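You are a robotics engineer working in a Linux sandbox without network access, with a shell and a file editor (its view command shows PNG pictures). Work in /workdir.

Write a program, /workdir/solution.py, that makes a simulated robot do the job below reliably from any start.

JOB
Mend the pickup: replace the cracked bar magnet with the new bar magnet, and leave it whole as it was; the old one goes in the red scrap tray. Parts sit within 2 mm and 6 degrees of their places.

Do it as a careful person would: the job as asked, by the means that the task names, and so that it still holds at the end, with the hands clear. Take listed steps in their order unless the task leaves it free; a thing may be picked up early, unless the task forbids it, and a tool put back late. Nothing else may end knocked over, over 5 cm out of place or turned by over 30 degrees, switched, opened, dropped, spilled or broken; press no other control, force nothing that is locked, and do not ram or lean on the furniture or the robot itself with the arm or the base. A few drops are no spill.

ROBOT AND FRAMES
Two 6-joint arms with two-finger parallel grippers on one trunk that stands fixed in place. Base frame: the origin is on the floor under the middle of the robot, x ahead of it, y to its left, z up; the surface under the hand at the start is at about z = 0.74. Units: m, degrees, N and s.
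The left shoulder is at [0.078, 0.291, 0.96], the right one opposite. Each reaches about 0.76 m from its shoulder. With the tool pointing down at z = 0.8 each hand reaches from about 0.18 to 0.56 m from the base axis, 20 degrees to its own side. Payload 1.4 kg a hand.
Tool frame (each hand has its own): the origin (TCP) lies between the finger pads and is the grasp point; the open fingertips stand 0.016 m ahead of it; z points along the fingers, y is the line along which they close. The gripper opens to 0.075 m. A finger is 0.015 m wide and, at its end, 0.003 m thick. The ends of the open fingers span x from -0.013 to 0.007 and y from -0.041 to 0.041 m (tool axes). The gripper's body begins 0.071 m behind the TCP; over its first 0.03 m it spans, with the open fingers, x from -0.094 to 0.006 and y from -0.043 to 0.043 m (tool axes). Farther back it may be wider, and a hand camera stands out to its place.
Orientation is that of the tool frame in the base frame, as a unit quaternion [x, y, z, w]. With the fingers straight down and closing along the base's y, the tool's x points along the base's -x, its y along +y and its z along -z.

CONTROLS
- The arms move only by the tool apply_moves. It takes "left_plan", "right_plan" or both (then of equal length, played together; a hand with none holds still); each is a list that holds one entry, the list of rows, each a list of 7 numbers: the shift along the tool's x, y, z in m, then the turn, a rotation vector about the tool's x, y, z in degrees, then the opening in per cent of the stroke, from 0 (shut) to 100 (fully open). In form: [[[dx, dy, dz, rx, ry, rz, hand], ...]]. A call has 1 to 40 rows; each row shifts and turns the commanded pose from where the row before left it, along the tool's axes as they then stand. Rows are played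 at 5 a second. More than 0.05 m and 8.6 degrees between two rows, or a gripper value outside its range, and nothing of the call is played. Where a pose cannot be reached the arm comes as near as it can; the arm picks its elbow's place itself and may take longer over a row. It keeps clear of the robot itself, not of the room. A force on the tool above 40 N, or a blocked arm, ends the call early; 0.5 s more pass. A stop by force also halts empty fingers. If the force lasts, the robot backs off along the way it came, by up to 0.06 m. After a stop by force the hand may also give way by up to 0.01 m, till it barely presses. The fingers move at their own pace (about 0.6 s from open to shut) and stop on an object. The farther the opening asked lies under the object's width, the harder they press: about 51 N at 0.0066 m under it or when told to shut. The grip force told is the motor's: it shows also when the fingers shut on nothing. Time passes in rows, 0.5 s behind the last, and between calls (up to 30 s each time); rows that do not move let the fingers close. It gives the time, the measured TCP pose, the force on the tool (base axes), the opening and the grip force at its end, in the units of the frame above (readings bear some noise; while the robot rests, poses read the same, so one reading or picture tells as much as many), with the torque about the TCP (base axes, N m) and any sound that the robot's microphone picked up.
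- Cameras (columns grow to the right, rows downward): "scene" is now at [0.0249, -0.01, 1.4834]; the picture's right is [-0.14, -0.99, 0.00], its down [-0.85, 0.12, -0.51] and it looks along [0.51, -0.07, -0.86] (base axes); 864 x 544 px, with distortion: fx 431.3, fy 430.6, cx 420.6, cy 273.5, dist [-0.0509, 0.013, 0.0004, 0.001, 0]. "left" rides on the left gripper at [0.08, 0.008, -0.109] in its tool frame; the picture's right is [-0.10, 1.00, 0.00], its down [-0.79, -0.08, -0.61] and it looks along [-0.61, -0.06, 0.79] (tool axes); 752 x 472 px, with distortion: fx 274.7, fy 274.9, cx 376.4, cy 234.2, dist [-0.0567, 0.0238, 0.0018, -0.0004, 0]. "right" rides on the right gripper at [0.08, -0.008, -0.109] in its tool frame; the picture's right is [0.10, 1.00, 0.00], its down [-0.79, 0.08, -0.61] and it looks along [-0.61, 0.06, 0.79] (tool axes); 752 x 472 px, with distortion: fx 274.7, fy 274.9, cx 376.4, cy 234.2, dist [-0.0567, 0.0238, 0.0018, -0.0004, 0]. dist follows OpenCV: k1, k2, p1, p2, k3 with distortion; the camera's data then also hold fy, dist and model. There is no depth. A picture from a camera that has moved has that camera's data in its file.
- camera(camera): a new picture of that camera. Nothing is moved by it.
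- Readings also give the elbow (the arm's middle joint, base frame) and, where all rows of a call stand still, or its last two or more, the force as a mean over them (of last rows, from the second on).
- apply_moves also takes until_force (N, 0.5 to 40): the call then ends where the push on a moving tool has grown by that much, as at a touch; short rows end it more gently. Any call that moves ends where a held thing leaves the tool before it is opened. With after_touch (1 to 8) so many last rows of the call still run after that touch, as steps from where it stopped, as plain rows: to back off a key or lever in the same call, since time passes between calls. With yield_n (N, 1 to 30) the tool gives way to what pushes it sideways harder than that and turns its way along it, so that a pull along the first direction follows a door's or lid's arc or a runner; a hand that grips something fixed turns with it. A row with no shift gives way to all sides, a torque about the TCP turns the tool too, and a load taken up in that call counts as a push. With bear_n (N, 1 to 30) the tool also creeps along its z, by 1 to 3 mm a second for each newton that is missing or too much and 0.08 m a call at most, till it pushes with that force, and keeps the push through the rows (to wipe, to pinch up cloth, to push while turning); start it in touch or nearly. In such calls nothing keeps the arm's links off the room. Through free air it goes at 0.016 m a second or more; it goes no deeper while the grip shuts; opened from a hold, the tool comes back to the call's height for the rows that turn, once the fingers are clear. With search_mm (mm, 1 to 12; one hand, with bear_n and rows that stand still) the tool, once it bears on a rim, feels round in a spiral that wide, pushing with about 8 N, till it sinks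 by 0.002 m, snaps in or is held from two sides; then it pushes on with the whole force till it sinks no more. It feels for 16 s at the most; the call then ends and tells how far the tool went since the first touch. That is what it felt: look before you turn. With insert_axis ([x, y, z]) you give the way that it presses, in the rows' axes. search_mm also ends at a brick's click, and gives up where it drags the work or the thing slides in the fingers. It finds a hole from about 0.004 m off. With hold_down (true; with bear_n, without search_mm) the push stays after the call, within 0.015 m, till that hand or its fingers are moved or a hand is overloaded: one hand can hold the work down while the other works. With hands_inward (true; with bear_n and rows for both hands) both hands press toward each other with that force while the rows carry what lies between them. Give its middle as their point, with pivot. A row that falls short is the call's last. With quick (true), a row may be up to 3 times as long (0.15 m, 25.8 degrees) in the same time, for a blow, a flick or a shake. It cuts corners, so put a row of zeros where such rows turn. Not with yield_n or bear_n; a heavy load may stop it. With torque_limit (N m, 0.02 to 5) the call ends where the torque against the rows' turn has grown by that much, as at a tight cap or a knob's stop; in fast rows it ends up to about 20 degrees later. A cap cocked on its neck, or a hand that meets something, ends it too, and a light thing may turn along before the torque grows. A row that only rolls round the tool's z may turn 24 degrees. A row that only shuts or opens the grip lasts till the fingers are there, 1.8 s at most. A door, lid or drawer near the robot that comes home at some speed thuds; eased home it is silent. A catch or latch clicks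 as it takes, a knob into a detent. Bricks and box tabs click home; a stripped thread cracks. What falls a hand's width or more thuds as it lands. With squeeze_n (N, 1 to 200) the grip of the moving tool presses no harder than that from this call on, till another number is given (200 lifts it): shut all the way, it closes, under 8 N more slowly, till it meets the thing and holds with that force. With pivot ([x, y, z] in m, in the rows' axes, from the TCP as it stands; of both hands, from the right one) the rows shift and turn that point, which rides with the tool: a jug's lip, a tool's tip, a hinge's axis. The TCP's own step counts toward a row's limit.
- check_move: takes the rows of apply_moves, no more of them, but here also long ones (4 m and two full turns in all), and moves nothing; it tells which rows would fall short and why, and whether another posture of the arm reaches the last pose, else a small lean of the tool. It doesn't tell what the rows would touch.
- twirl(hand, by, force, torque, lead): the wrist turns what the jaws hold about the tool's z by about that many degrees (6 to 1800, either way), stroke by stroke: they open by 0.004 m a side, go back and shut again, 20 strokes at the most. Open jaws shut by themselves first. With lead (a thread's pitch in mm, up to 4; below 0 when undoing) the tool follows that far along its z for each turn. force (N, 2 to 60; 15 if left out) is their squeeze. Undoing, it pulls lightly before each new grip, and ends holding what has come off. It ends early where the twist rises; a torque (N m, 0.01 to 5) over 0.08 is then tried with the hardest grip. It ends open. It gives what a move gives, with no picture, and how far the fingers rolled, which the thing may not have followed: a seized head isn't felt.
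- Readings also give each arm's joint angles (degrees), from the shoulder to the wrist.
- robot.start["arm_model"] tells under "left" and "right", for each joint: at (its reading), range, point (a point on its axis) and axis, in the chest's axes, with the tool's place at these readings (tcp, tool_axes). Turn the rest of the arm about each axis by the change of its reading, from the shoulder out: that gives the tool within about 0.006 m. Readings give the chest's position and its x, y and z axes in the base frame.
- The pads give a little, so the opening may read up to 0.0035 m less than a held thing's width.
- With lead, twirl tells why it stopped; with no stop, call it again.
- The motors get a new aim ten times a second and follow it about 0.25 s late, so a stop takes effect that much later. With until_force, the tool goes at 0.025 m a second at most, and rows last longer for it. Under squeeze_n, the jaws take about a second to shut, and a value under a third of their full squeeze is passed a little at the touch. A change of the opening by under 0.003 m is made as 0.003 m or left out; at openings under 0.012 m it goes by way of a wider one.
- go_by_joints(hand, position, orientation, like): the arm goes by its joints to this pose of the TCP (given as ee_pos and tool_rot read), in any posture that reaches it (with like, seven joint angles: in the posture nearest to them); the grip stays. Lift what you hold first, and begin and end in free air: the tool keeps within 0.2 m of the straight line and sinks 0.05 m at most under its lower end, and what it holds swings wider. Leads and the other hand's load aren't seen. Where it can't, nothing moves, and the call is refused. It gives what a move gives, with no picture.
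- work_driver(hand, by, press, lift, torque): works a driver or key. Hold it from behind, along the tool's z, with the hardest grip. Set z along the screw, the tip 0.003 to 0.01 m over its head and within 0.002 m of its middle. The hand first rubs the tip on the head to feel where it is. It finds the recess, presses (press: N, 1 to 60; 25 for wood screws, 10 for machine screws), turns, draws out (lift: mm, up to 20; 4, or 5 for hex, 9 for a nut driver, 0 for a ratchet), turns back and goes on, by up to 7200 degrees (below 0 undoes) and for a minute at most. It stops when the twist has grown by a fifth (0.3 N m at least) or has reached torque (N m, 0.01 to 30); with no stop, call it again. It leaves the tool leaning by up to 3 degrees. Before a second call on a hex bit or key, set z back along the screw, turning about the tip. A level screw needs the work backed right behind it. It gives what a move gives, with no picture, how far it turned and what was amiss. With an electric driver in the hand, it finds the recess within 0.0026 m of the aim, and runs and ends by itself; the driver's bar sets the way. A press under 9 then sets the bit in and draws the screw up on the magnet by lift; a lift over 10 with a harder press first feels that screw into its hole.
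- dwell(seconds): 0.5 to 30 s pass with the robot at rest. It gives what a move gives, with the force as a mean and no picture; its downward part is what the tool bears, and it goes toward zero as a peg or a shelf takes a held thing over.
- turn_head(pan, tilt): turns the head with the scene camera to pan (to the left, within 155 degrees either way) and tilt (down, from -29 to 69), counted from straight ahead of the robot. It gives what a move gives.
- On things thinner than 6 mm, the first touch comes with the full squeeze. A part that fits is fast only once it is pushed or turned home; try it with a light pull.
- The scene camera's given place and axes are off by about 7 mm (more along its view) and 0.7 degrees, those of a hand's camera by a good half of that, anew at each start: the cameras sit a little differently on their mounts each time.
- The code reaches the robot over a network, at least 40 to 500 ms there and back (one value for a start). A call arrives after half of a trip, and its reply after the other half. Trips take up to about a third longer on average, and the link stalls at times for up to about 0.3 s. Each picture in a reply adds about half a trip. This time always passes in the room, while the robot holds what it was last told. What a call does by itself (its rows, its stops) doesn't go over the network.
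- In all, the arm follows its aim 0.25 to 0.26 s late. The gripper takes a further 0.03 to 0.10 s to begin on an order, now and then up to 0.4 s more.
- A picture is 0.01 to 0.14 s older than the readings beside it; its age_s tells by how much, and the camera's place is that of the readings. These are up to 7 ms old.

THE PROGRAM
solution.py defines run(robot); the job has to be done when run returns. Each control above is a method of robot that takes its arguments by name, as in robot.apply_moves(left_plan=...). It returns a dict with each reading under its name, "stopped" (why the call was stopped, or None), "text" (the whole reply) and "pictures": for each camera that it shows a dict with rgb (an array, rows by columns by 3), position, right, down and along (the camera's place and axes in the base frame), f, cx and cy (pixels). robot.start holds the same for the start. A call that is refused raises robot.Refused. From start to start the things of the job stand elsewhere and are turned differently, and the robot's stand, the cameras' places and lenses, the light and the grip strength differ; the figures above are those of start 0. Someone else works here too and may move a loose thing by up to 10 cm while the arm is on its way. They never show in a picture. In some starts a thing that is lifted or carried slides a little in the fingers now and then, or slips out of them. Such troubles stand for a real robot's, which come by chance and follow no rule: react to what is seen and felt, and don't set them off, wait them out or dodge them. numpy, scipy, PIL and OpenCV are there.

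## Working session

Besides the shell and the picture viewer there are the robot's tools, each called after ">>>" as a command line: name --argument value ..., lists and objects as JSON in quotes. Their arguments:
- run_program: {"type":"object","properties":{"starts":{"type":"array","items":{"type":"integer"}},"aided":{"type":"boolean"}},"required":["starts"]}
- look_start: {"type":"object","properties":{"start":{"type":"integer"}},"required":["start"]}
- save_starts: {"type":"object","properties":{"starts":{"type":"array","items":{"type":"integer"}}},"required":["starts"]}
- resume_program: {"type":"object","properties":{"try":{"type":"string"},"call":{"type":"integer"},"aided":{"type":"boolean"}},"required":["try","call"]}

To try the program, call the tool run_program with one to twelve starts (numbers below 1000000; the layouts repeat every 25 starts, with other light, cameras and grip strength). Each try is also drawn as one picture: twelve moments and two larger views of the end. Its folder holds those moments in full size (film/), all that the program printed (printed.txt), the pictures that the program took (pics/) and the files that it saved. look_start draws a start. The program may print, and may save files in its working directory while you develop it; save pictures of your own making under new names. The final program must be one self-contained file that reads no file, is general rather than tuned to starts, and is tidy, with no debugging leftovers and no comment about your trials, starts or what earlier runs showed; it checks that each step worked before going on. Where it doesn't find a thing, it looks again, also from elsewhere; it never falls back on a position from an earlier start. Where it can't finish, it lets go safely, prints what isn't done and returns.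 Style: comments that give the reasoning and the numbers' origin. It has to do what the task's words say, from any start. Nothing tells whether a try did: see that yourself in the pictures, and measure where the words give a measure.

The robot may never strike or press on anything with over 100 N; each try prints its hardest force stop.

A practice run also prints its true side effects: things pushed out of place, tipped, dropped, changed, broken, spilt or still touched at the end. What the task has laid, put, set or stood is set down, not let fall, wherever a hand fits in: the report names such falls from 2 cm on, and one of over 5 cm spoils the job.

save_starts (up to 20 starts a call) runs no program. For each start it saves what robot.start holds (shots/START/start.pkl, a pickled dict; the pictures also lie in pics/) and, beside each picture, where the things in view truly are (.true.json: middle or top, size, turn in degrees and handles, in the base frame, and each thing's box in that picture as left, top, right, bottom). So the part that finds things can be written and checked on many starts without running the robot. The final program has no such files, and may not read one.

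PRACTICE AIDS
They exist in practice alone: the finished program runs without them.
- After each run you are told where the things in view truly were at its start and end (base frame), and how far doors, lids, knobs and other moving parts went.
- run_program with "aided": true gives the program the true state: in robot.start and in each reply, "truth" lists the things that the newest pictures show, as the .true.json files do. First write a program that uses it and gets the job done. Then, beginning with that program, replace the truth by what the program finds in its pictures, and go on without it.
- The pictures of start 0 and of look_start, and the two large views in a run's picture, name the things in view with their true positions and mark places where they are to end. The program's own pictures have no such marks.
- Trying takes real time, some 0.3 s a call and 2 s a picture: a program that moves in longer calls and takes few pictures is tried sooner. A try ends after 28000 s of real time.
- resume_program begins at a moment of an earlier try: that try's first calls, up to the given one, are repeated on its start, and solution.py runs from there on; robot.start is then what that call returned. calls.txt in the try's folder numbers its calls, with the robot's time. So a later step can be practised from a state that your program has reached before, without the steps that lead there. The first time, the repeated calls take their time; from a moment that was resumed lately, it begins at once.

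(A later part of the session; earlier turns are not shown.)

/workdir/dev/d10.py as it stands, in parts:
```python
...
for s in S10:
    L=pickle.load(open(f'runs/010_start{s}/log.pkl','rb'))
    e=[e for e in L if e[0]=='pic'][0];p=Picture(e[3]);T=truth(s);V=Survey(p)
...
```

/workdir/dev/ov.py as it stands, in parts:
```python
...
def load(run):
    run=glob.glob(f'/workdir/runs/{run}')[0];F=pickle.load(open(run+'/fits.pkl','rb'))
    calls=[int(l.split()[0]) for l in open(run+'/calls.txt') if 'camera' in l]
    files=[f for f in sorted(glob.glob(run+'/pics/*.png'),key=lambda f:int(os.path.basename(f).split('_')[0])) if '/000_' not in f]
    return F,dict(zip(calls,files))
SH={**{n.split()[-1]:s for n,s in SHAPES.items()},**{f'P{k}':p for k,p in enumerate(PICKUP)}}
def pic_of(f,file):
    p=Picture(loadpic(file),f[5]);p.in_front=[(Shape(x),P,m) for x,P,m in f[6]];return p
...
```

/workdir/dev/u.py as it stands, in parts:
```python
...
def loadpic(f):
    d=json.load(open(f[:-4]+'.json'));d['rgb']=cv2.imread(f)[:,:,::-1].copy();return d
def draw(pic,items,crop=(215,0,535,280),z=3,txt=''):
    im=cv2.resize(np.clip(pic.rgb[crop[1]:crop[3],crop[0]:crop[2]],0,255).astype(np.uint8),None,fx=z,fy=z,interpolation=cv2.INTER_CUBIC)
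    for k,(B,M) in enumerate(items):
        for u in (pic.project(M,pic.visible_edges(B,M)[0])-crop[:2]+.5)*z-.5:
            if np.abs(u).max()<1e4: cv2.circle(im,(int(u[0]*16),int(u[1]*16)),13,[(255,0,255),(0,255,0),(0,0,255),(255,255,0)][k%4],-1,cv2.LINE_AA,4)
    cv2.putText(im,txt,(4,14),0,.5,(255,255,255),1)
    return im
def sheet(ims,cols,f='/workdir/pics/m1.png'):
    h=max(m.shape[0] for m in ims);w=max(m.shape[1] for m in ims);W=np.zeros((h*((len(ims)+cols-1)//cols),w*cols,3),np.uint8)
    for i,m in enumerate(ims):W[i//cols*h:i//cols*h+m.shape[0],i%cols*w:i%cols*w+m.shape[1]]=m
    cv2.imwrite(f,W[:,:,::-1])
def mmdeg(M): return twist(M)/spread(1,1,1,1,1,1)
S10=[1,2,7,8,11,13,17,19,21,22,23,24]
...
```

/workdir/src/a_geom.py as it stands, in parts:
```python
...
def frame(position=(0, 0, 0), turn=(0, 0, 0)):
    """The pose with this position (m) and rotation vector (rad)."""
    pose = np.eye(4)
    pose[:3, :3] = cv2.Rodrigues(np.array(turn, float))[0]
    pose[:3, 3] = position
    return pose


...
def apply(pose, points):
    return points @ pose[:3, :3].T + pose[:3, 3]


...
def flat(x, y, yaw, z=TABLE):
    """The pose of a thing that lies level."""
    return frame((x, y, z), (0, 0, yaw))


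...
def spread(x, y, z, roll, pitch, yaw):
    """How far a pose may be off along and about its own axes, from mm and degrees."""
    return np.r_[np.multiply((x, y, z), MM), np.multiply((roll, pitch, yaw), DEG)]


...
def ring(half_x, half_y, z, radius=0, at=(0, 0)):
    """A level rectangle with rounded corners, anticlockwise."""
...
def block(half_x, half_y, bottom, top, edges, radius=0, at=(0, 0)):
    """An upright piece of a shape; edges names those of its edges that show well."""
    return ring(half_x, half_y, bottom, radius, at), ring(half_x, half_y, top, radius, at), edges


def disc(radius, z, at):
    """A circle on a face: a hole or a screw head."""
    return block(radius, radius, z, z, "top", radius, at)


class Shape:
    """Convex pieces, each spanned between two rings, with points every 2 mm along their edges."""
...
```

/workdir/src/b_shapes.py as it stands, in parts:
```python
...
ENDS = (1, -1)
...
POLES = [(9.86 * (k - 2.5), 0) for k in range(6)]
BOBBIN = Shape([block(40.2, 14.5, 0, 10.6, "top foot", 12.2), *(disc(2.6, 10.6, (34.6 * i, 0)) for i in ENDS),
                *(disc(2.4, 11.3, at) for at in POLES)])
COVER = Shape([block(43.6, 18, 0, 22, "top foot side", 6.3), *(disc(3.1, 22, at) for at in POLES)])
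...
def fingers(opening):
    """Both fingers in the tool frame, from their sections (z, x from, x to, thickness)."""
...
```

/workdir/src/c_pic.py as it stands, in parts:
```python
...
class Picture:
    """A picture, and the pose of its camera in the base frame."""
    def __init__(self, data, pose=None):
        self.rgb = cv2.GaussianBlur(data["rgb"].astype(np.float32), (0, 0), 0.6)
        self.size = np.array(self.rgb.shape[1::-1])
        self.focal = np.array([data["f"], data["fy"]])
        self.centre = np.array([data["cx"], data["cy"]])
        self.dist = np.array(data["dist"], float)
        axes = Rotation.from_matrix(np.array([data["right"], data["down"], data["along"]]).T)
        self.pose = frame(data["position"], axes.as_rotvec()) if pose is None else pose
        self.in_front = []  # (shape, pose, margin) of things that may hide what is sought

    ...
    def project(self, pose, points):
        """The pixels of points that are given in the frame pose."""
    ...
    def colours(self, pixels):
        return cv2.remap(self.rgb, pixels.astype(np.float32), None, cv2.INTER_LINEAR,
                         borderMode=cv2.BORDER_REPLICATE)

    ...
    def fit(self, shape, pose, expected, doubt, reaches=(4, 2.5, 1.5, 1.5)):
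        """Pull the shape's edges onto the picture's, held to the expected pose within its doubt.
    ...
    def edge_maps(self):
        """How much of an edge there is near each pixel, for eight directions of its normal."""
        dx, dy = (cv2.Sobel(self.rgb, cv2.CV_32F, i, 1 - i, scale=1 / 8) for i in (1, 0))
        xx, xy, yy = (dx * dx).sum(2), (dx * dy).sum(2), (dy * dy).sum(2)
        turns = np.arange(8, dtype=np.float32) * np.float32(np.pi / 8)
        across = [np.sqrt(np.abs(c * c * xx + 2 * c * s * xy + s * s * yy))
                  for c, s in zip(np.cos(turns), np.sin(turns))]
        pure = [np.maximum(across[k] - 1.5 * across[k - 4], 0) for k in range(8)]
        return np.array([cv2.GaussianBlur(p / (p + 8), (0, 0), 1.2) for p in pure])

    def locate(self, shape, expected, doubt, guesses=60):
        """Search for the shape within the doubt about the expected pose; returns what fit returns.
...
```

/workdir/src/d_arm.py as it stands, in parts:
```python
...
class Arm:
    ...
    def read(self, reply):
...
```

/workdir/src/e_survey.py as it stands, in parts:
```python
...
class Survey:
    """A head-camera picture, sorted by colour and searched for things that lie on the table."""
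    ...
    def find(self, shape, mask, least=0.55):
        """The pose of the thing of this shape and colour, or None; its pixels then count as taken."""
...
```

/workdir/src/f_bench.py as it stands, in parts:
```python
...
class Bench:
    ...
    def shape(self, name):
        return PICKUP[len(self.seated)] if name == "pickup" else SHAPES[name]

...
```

View /workdir/pics/m1.png

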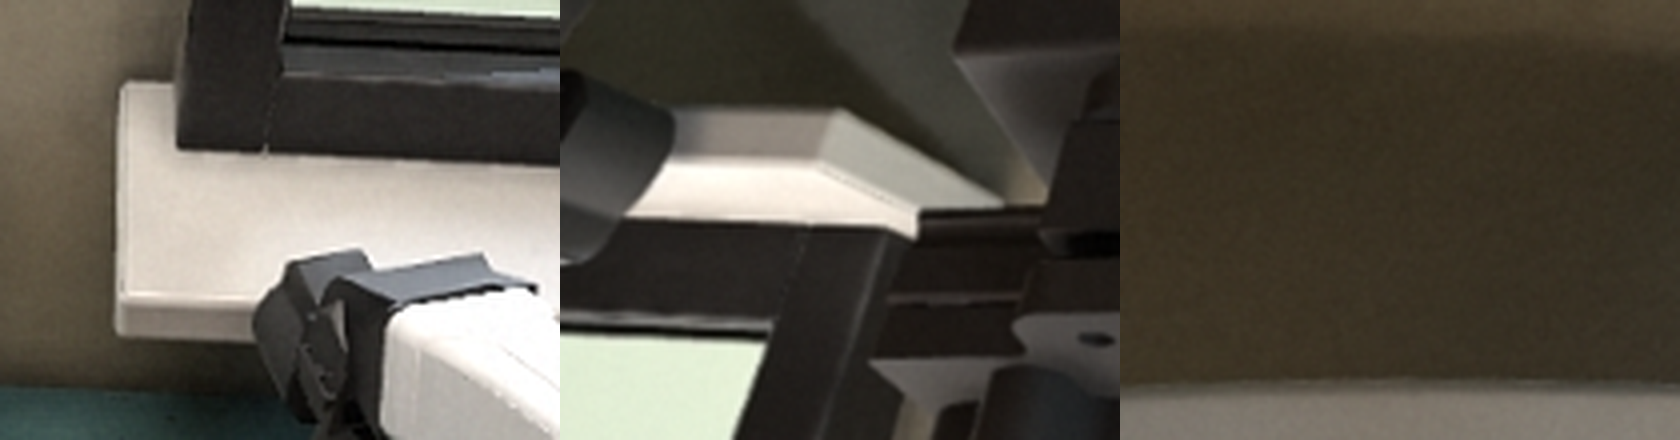

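View /workdir/pics/m2.png

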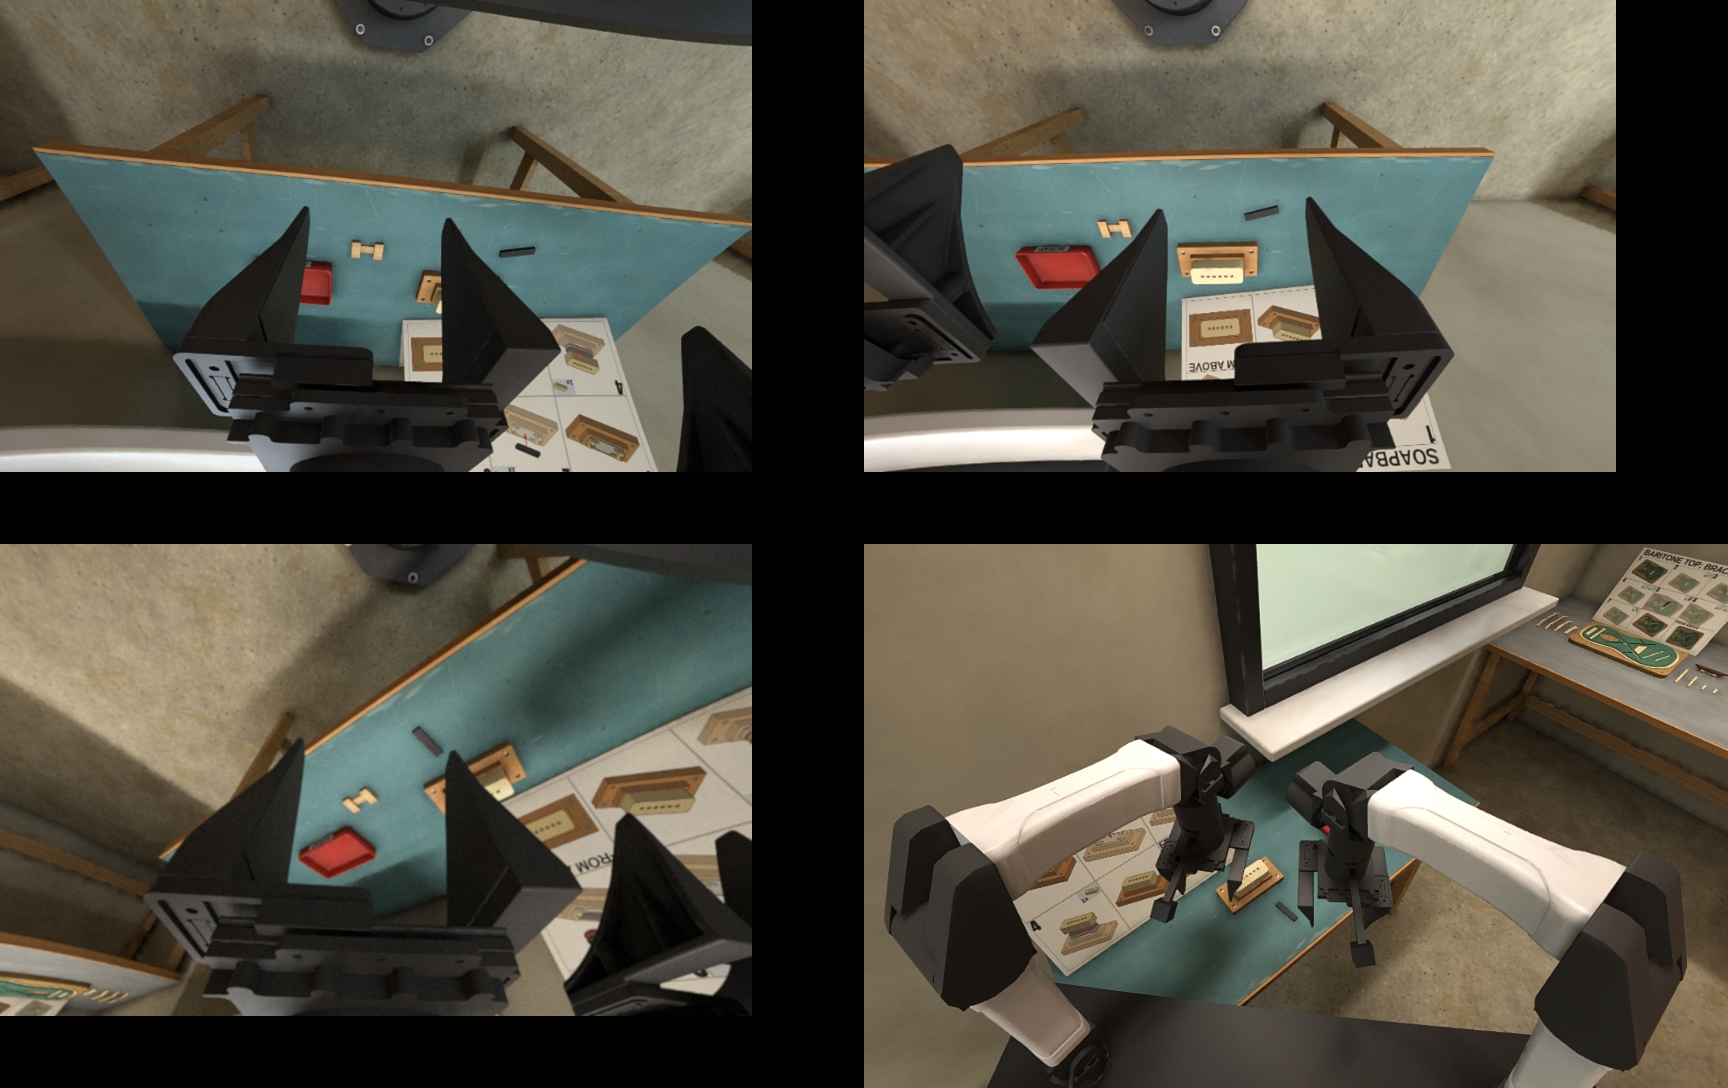

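```bash
cd /workdir; cat > dev/d14.py <<'E'
exec(open('/workdir/dev/u.py').read())
from scipy.optimize import least_squares
ps=Picture(loadpic('runs/017_start2/pics/132_scene.png'));pl=Picture(loadpic('runs/017_start2/pics/134_left.png'))
P=flat(.545,.13,-90*DEG)
for p,d in((ps,spread(8,8,5,.5,.5,2)),(pl,spread(20,20,20,3,3,3))):
    M,q=p.locate(PICKUP[0],P,d,200);print(q,mmdeg(inv(P)@M));p.pose=P@inv(M)@p.pose
for n,a,b in(('top',(420+122/4,90+297/4),(150+(822-560)/4,330+162/4)),('bot',(420+117/4,90+335/4),(150+(838-560)/4,330+110/4))):
    r=least_squares(lambda X:np.r_[ps.project(P,X[None])[0]-a,pl.project(P,X[None])[0]-b],[.2,.1,.2]);print(n,r.x*1000,r.fun)
mk=lambda D:Shape([block(300,(D['b']-D['f'])/2,D['lo'],D['hi'],'top foot side',at=(D['l']+300,(D['b']+D['f'])/2))])
pickle.dump(r.x,open('/tmp/x.pkl','wb'))
E
python3 dev/d14.py
```

```text
0.7766296397132382 [ -1.60  -7.29   0.60   0.30   0.26   0.02]
0.6421186152986456 [ 25.00   6.00  14.91   4.07   1.07  -4.93]
top [155.10 111.37 237.47] [ -0.17  -0.25  -0.18  -0.23]
bot [154.32 108.28 214.40] [ -0.07  -0.10  -0.07  -0.09]
```

```bash
cd /workdir; cat > dev/d15.py <<'E'
exec(open('/workdir/dev/u.py').read())
mk=lambda D:Shape([(ring(300,(D['b']-D['f'])/2,D['lo'],at=(D['l']+300,(D['b']+D['f'])/2)),ring(300,(D['b']-D['f'])/2,D['hi'],at=(D['l']+300,(D['b']+D['f'])/2)),'top foot side')])
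D=dict(l=155,f=110,b=270,lo=214,hi=238);ims=[];G=[]
HAND=lambda op:Shape([*fingers(op).pieces,block(38,op/MM/2+38,-71,-52,'top foot side',at=(-31,0)),block(50,43,-101,-71,'top foot side',at=(-44,0)),block(20,24,-130,-90,'top foot side',at=(82,0)),block(50,50,-290,-190,'top foot side',50,(-44,0))])
MOT=Shape([block(40,33,-200,-133,'top foot side',at=(-70,0))])
for s in S10:
    L=pickle.load(open(f'runs/010_start{s}/log.pkl','rb'))
    e=[e for e in L if e[0]=='pic'][0];p=Picture(e[3]);V=Survey(p)
    M=V.find(PICKUP[3],V.other&~V.red);S=mk(D);E,q=p.locate(S,M,spread(10,10,3,.4,.4,1.5),30);print(s,round(q,2),mmdeg(inv(M)@E))
    if s in(1,24,22):ims.append(draw(p,[(S,E)],(200,0,864,300),1))
ps=Picture(loadpic('runs/017_start2/pics/132_scene.png'));pl=Picture(loadpic('runs/017_start2/pics/134_left.png'));P=flat(.545,.13,-90*DEG)
for p,d in((ps,spread(8,8,5,.5,.5,2)),(pl,spread(20,20,20,3,3,3))):
    M,q=p.locate(PICKUP[0],P,d,200);p.pose=P@inv(M)@p.pose
def tool(pos,q):return frame(pos,Rotation.from_quat(q).as_rotvec())
TR=tool([0.5588,-0.1482,0.8072],[0.708,-0.699,-0.047,-0.093]);TL=tool([0.2212,0.3222,1.0087],[0.035,0.99,-0.019,0.137])
it=[(HAND(.012),TR),(MOT,TR@frame((-.044,0,0),(0,0,71.7*DEG))),(HAND(.02),TL),(MOT,TL@frame((-.044,0,0),(0,0,-13*DEG))),(mk(D),P)]
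print(apply(it[1][1],MOT.corners).max(0))
ims+=[draw(ps,it,(0,150,260,440),2),draw(ps,it,(430,110,650,290),3),draw(pl,it,(40,240,280,440),2.7)]
sheet(ims,3)
E
python3 dev/d15.py
```

```text
1 0.59 [ -1.24   5.71  -3.41   0.65   0.35   0.02]
2 0.5 [ -2.97  -6.84   3.40  -0.73  -0.21  -0.29]
7 0.59 [ -4.60 -24.05  -5.10  -0.41  -0.21  -0.23]
8 0.57 [ -3.37  -7.55  -0.92   0.83   0.37   0.69]
11 0.57 [ -4.37  -2.91  -1.88  -0.17   0.20   0.04]
13 0.62 [ -2.84   2.39  -4.70   0.34  -0.17   0.17]
17 0.6 [ -4.08  -0.27  -4.44   0.91   0.27   0.21]
19 0.62 [ -2.80   1.49  -5.73   0.92   0.52   0.33]
21 0.56 [ -6.18  -3.67  -4.71   0.60   0.28   0.16]
22 0.57 [ -2.21  -1.44  -6.31   0.96   0.57   0.68]
23 0.55 [ -3.35  -4.17  -2.13   0.08   0.19   0.42]
24 0.63 [ -4.76  -5.23  -6.57   0.52   0.14   0.28]
[  0.66  -0.07   1.03]
```

View /workdir/pics/m1.png

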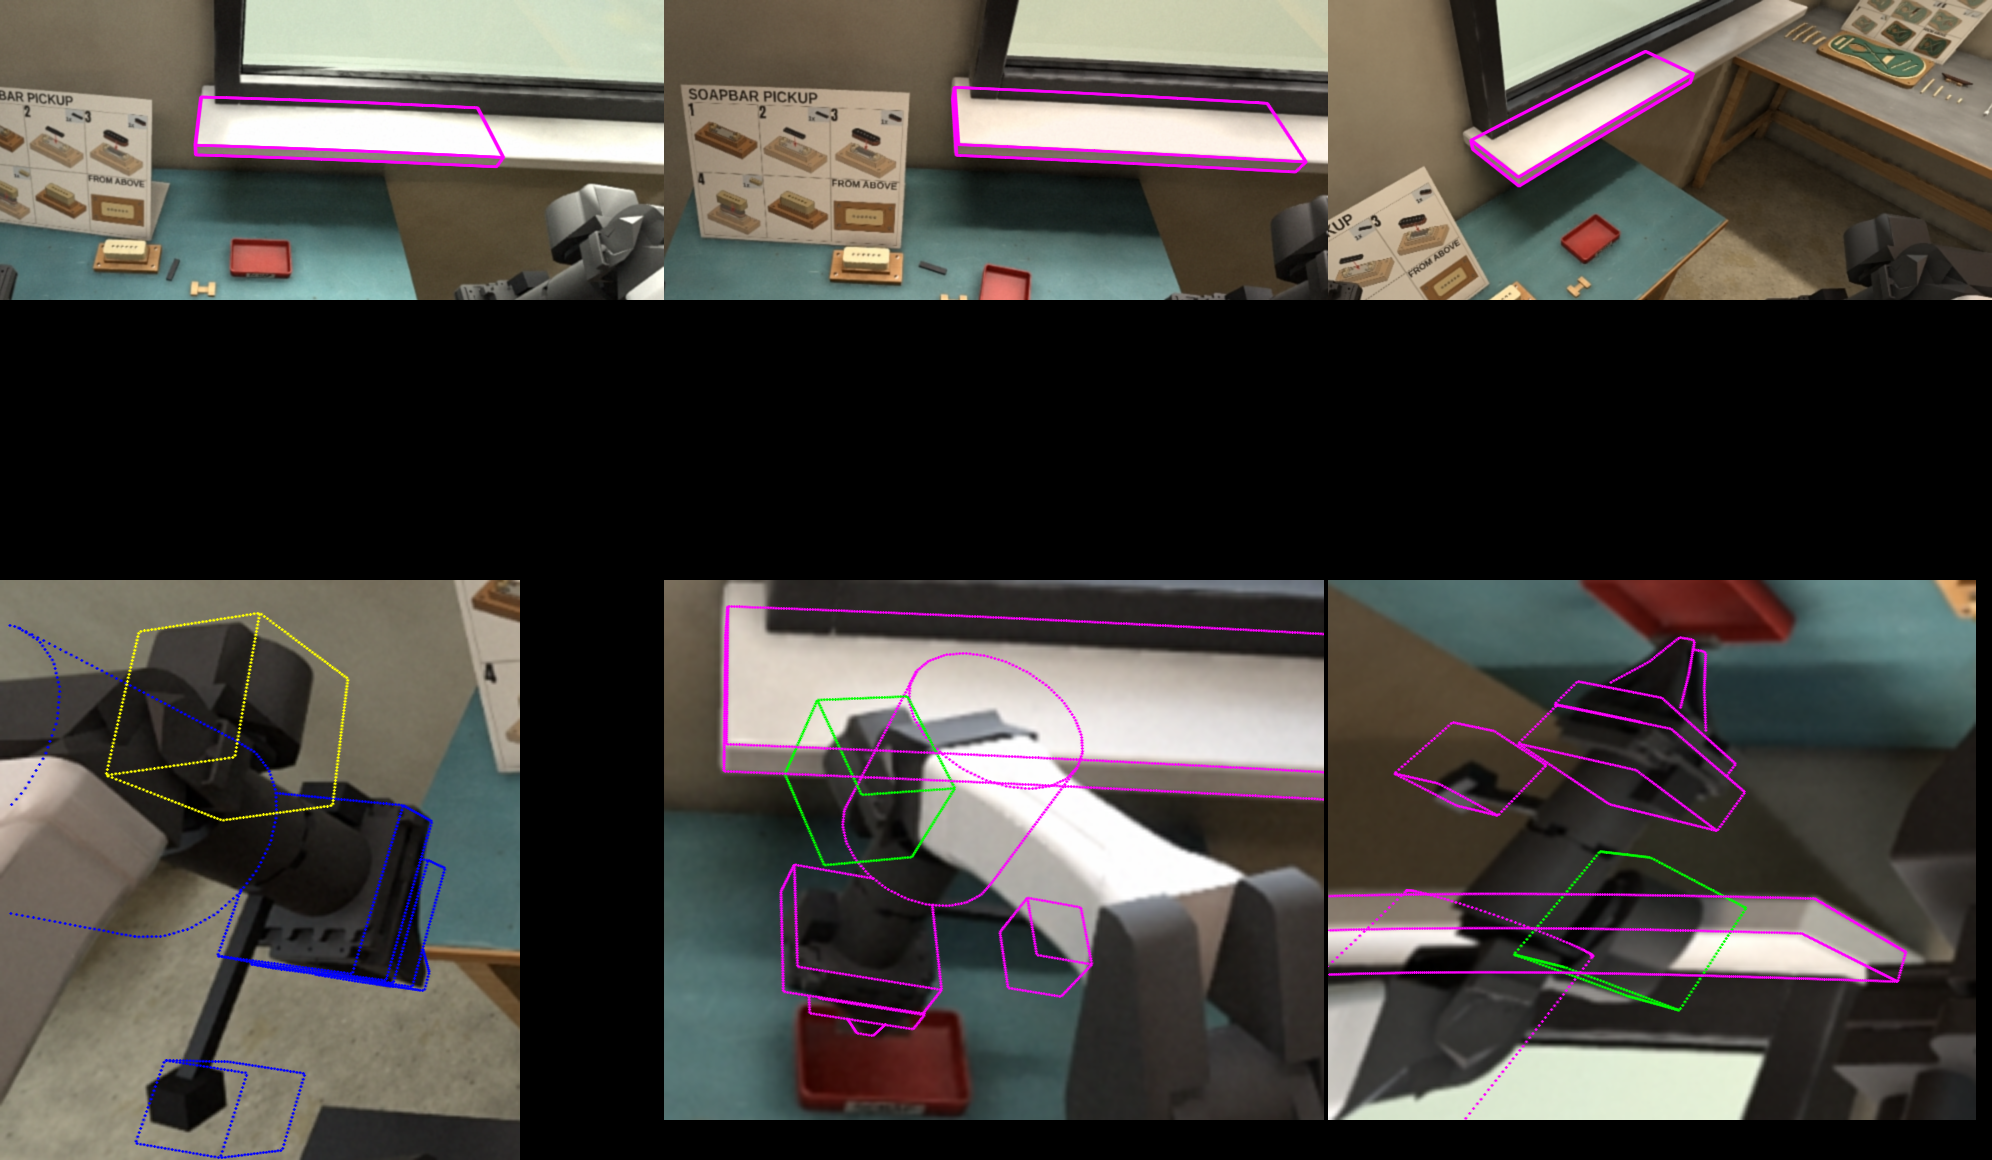

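```bash
cd /workdir; sed -n '/PICK bobbin/,/Traceback/p' runs/016_start1/log.txt | cut -c1-200 | grep -v "nudge\|  move" | tail -48; python3 dev/ov.py 016_start1 3 1.6 77 81:100,0,600,400 83:100,0,600,400; ls runs/016_start1/pics | grep scene.png
```

```text
 28    68 PICK bobbin left lean 10 ends False at 558.9 241.2 776.0   0.0   0.0 -89.5
 29    70   grip 43.0 -> 42.6
 29    70   travel left err  14.2  13.8  -1.0   0.2   1.4  -0.6
 31    74       see P2      0.65  -0.2  -0.6  -0.7  -1.2  -0.6   0.0
 33    77       see P2      0.62   0.9  -0.4  -0.3   0.2  -0.3   0.0
 35    80       see P2      0.61  -0.1  -0.0  -0.0  -0.1  -0.1  -0.0
 37    83       see P2      0.60  -0.0  -0.4   0.6   0.1  -0.1   0.1
 39    86       see P2      0.58  -0.0  -0.3   0.1  -0.0  -0.1  -0.1
 41    88       see P2      0.57  -0.6   0.1   0.1  -0.0  -0.0   0.2
 43    91       see P2      0.59  -0.4  -0.0  -0.3  -0.0   0.2  -0.1
 44    94   grip 0.0 -> 28.5
 47    98       see bobbin  0.57   0.1  -0.1   0.9   0.1   0.2   0.0
 47    98 LAY 550.0 400.0 740.0   0.0   0.0 -89.5
 47    98   travel left err  13.8  11.8  -0.3   1.2   0.3  -0.6
 49   106     STOP stopped in row 5 (left hand): the held thing left the tool; the commanded pose is now the measured one
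 49   106 TROUBLE the left arm stopped: stopped in row 5 (left hand): the held thing left the tool; the commanded pose is now the measured one
 50   107   grip 43.0 -> 42.9
 51   110   travel left err  13.8  11.8  -0.3   1.2   0.3  -0.6
 54   118 SURVEY pickup 559 241 -89; leaflet 672 426 -97; tray 570 -55 -90; rest 489 66 -90; new magnet 537 136 -13; cracked magnet 559 241 -89; bobbin 549 397 -85; cover 468 357 -90
 54   118 PICK cracked magnet left lean 10 ends False at 558.9 241.2 769.5   0.0   0.0 -89.5
 55   134   grip 21.0 -> 22.0
 55   134   travel left err  13.8  11.8  -0.3   1.2   0.3  -0.6
 57   141       see P1      0.72   1.2   0.9  -0.6   0.8  -0.2  -0.1
 59   144       see P1      0.69  -0.2   0.6   1.3   0.2   0.1   0.1
 61   147       see P1      0.71  -0.1  -0.3  -0.2  -0.0  -0.1   0.0
 62   147       see P1      0.71  -0.0  -0.0   0.0  -0.0  -0.0  -0.0
 64   151       see P1      0.68  -0.2   0.3   0.3  -0.0  -0.0  -0.1
 66   155   grip 0.0 -> 11.4
 69   160       see magnet  0.60  -1.3   0.2   1.7   0.0  -1.8  -0.1
 69   160 LAY 440.0   0.0 740.0   0.0   0.0   0.0
 69   160   travel left err  13.7  12.2  -1.0   1.4   1.3  -0.5
 71   169       see magnet  0.62  -1.5   0.1   0.3   0.0   1.2   0.1
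 75   177   grip 21.0 -> 20.5
 77   180       see magnet  0.76  -0.7   0.1   4.8   0.1   1.7  -0.4
 77   180   travel left err  12.5  12.3  -5.8   1.3  -0.4  -0.5
 78   190 PICK cracked magnet right lean 30 ends False at 441.8  -2.0 740.0   0.0   0.0   0.1
 79   192   grip 21.0 -> 21.3
 79   192   travel right err  -8.8  -3.9 -12.1  -0.4   0.3   0.7
 81   199       see magnet  0.68 -18.5   9.4  -6.8   4.8  -1.6  -1.9
 83   203       see magnet  0.35  -1.2   1.1   2.6  -0.4  -0.3  -0.7
 83   203 TROUBLE the right hand does not see the cracked magnet where it was
 84   206   travel right err  -6.9   1.5  -4.6  -5.1   2.0   0.6
 91   231 TROUBLE the head's camera does not find the cracked magnet
Traceback (most recent call last):
000_scene.png
006_scene.png
072_scene.png
114_scene.png
116_scene.png
118_scene.png
```

```bash
cd /workdir; python3 dev/ov.py 016_start1 3 2.4 77:260,60,500,280 81:260,60,500,280 83:260,60,500,280 41:260,60,500,300 47:260,60,500,300 114:300,180,540,340 2>&1 | tail -1;  python3 dev/ov.py 016_start1 3 2.4 77:260,60,500,280 81:260,60,500,280 83:260,60,500,280 41:260,60,500,300 47:260,60,500,300 87:300,180,540,340
```

```text
KeyError: 114
```

View /workdir/pics/m1.png

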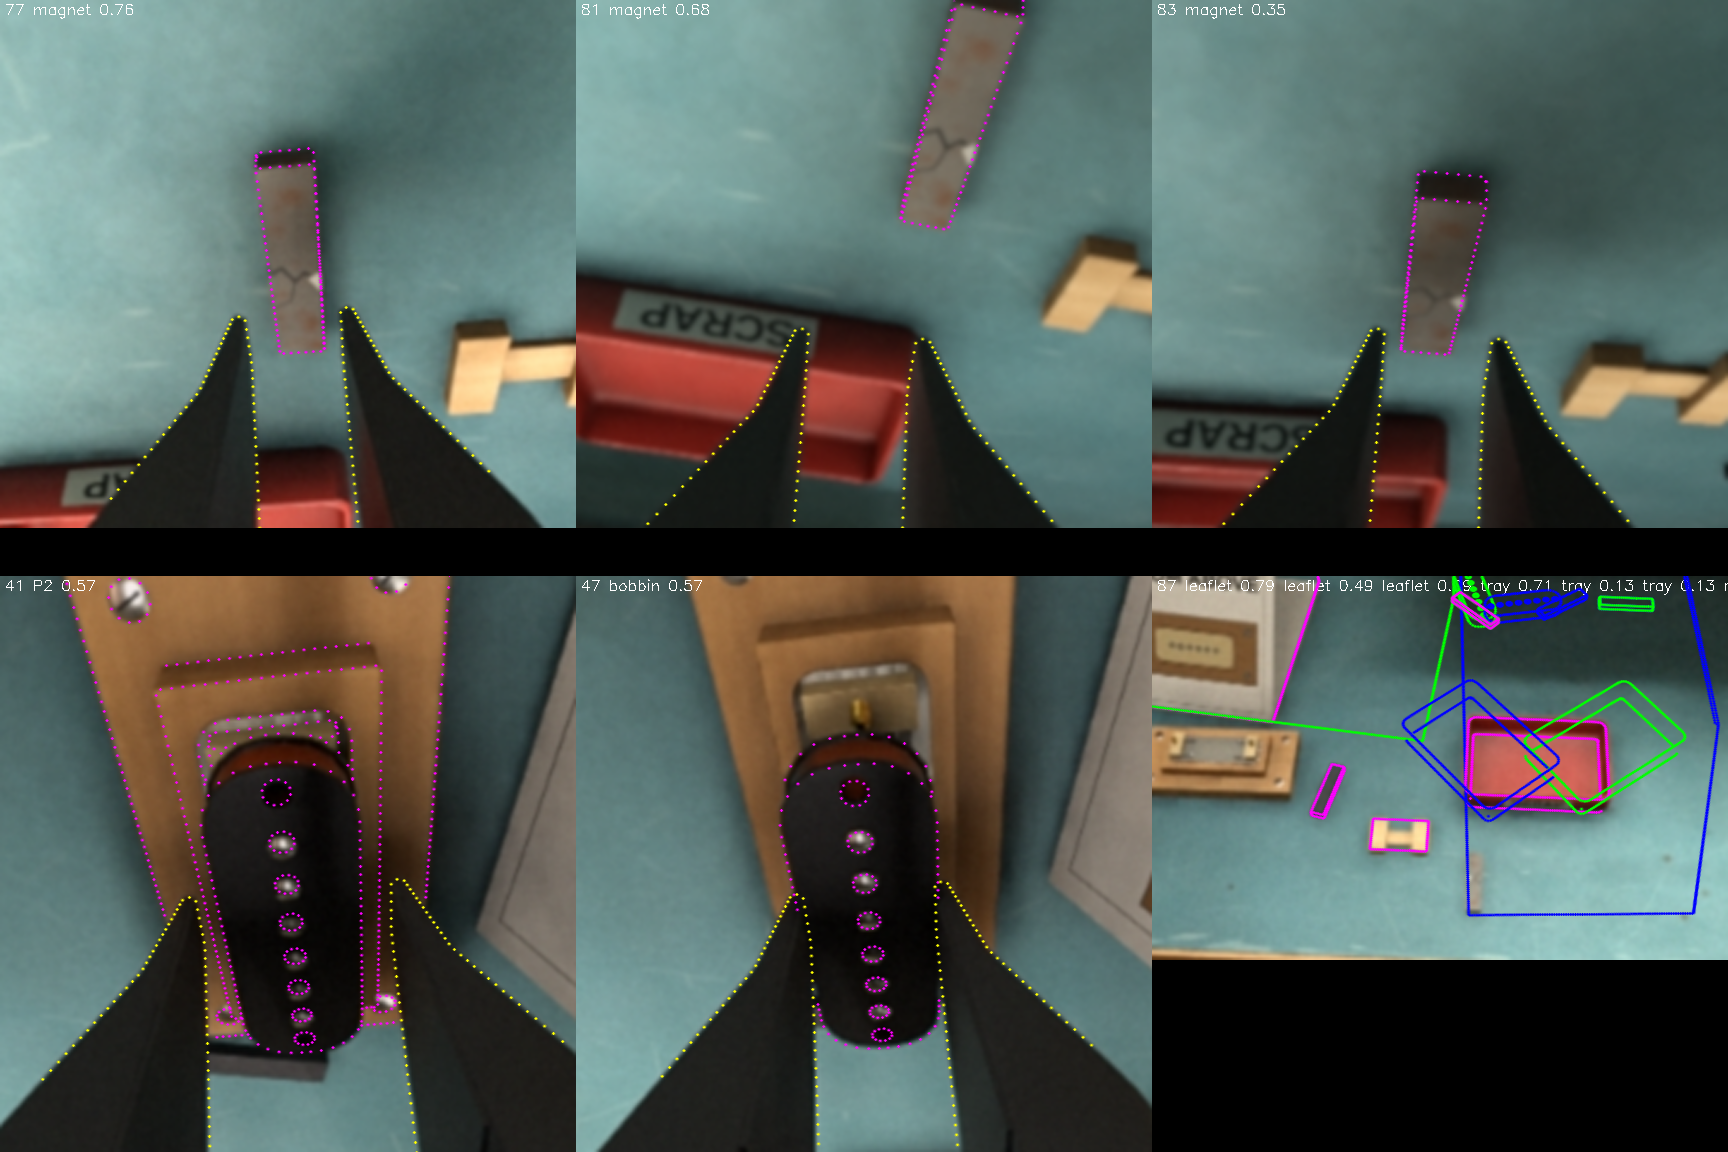

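```bash
cd /workdir; cat > dev/d16.py <<'E'
exec(open('/workdir/dev/u.py').read())
B=np.array([[1,1,1],[1,0,-1],[1,-2,1]],np.float32);B/=norm(B,axis=1)[:,None]
for s in range(0,40,3):
    o=''
    for c in('left','right','scene'):
        im=cv2.GaussianBlur(loadpic(f'shots/{s}/pics/000_{c}.png')['rgb'].astype(np.float32),(0,0),.6)@B.T
        d=np.abs(im[:,1:]-im[:,:-1]).reshape(-1,3);o+='  '+str(np.percentile(d,50,axis=0)/.6745)
    print(s,o)
E
python3 dev/d16.py
```

```text
0   [  1.94   0.46   0.40]  [  1.81   0.41   0.35]  [  2.53   0.59   0.53]
3   [  2.84   0.69   0.63]  [  2.46   0.55   0.47]  [  1.24   0.31   0.25]
6   [  1.32   0.32   0.25]  [  2.08   0.46   0.38]  [  2.26   0.54   0.48]
9   [  1.59   0.34   0.28]  [  1.84   0.44   0.38]  [  3.09   0.67   0.60]
12   [  1.25   0.32   0.27]  [  2.79   0.67   0.60]  [  1.61   0.40   0.33]
15   [  2.26   0.50   0.44]  [  1.62   0.35   0.28]  [  2.72   0.67   0.62]
18   [  1.15   0.29   0.25]  [  1.56   0.35   0.28]  [  3.03   0.74   0.68]
21   [  1.99   0.40   0.34]  [  2.52   0.58   0.50]  [  2.24   0.54   0.48]
24   [  1.58   0.37   0.27]  [  2.52   0.58   0.50]  [  1.44   0.35   0.27]
27   [  3.18   0.74   0.68]  [  2.06   0.44   0.37]  [  2.30   0.55   0.48]
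30   [  2.00   0.47   0.41]  [  1.42   0.34   0.26]  [  1.83   0.44   0.38]
33   [  1.47   0.35   0.28]  [  1.51   0.34   0.25]  [  1.30   0.32   0.28]
36   [  2.98   0.73   0.68]  [  2.11   0.49   0.42]  [  2.50   0.61   0.55]
39   [  1.72   0.35   0.29]  [  1.85   0.40   0.33]  [  1.87   0.43   0.38]
```

```bash
cd /workdir; python3 - <<'E'
s=open('/workdir/src/c_pic.py').read()
s=s.replace('''        self.size = np.array(self.rgb.shape[1::-1])
''','''        # Grain is mostly one of brightness, so differences of colour count for more at an edge.
        self.vivid = self.rgb + GAIN * (self.rgb - self.rgb.mean(2, keepdims=True))
        self.size = np.array(self.rgb.shape[1::-1])
''').replace("cv2.remap(self.rgb,","cv2.remap(self.vivid,").replace("cv2.Sobel(self.rgb,","cv2.Sobel(self.vivid,")
open('/workdir/src/c_pic.py','w').write(s)
s=open('/workdir/src/b_shapes.py').read()
s=s.replace('''block(40.2, 14.5, 0, 10.6, "top foot", 12.2), *(disc(2.6, 10.6, (34.6 * i, 0)) for i in ENDS),
                *(disc(2.4, 11.3, at) for at in POLES)''','''block(40.2, 14.55, 0, 11.3, "top foot", 13.1), *(disc(2.6, 11.3, (34.55 * i, 0)) for i in ENDS),
                *(disc(2, 12.4, at) for at in POLES)''')
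open('/workdir/src/b_shapes.py','w').write(s)
E
cat > dev/d17.py <<'E'
__name__='x';exec(open('/workdir/dev/ov.py').read())
import collections
items=[]
for r in('016_start1','016_start2','016_start7','016_start8'):
    F,files=load(r)
    items+=[(f,files[int(f[0][:3])]) for f in F if f[0] and f[0][-5:]!='scene' and f[1]!='fingers']
for GAIN in map(float,sys.argv[1:]):
    R=collections.defaultdict(list)
    for f,file in items[::2]:
        p=pic_of(f,file);B=SH[f[1]];M,q=p.fit(B,f[3],f[2],spread(5,5,5,2,2,2))
        W,qf=p.locate(B,f[3]@frame((0,.07,0),(0,0,.5)),spread(8,8,5,2,2,2),15)
        R[f[1]].append((q,qf,*np.abs(mmdeg(inv(f[3])@M)[:3])))
    print(GAIN)
    for k,v in R.items():v=np.array(v);print('  ',k,len(v),'true',np.percentile(v[:,0],[0,10,50]),'false',np.percentile(v[:,1],[50,90,100]),np.percentile(v[:,2:],90,axis=0))
E
python3 dev/d17.py 0 1 > /tmp/a & python3 dev/d17.py 2 3 >/tmp/b; wait; cat /tmp/a /tmp/b
```

```text
0.0
   P3 9 true [  0.75   0.77   0.79] false [  0.07   0.08   0.09] [  0.01   0.00   0.00]
   cover 8 true [  0.76   0.77   0.80] false [  0.10   0.12   0.15] [  0.02   0.16   0.03]
   P2 11 true [  0.63   0.64   0.66] false [  0.07   0.08   0.09] [  0.07   0.03   0.22]
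   bobbin 5 true [  0.55   0.55   0.56] false [  0.13   0.16   0.17] [  0.62   0.28   1.66]
   P1 12 true [  0.68   0.69   0.72] false [  0.08   0.09   0.10] [  0.02   0.00   0.01]
   magnet 18 true [  0.40   0.61   0.73] false [  0.08   0.18   0.23] [  0.70   0.16   0.73]
   tray 2 true [  0.51   0.51   0.51] false [  0.04   0.04   0.05] [  0.06   0.09   0.02]
1.0
   P3 9 true [  0.77   0.79   0.82] false [  0.07   0.08   0.09] [  0.03   0.03   0.08]
   cover 8 true [  0.75   0.77   0.81] false [  0.09   0.12   0.14] [  0.02   0.16   0.03]
   P2 11 true [  0.65   0.66   0.68] false [  0.07   0.09   0.09] [  0.05   0.03   0.17]
   bobbin 5 true [  0.54   0.55   0.58] false [  0.15   0.22   0.26] [  0.71   0.29   1.74]
   P1 12 true [  0.70   0.72   0.75] false [  0.09   0.10   0.11] [  0.07   0.03   0.11]
   magnet 18 true [  0.64   0.69   0.80] false [  0.09   0.17   0.23] [  1.07   0.12   1.21]
   tray 2 true [  0.55   0.55   0.55] false [  0.04   0.05   0.05] [  0.21   0.01   0.05]
2.0
   P3 9 true [  0.77   0.79   0.82] false [  0.07   0.09   0.09] [  0.05   0.03   0.14]
   cover 8 true [  0.73   0.75   0.81] false [  0.10   0.12   0.13] [  0.03   0.16   0.06]
   P2 11 true [  0.65   0.66   0.69] false [  0.07   0.09   0.09] [  0.03   0.03   0.14]
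   bobbin 5 true [  0.54   0.56   0.62] false [  0.15   0.21   0.25] [  0.83   0.30   1.91]
   P1 12 true [  0.70   0.73   0.75] false [  0.09   0.10   0.11] [  0.12   0.07   0.24]
   magnet 18 true [  0.65   0.76   0.87] false [  0.11   0.16   0.21] [  1.41   0.16   1.56]
   tray 2 true [  0.57   0.57   0.57] false [  0.05   0.06   0.07] [  0.27   0.01   0.09]
3.0
   P3 9 true [  0.77   0.79   0.83] false [  0.07   0.09   0.10] [  0.07   0.03   0.18]
   cover 8 true [  0.72   0.73   0.81] false [  0.10   0.12   0.13] [  0.04   0.16   0.07]
   P2 11 true [  0.64   0.66   0.70] false [  0.07   0.09   0.10] [  0.05   0.04   0.11]
   bobbin 5 true [  0.54   0.55   0.63] false [  0.15   0.22   0.26] [  0.87   0.30   1.97]
   P1 12 true [  0.71   0.73   0.76] false [  0.09   0.11   0.12] [  0.16   0.09   0.28]
   magnet 18 true [  0.66   0.77   0.89] false [  0.11   0.18   0.22] [  1.65   0.15   1.76]
   tray 2 true [  0.58   0.58   0.58] false [  0.07   0.09   0.10] [  0.28   0.10   0.17]
```

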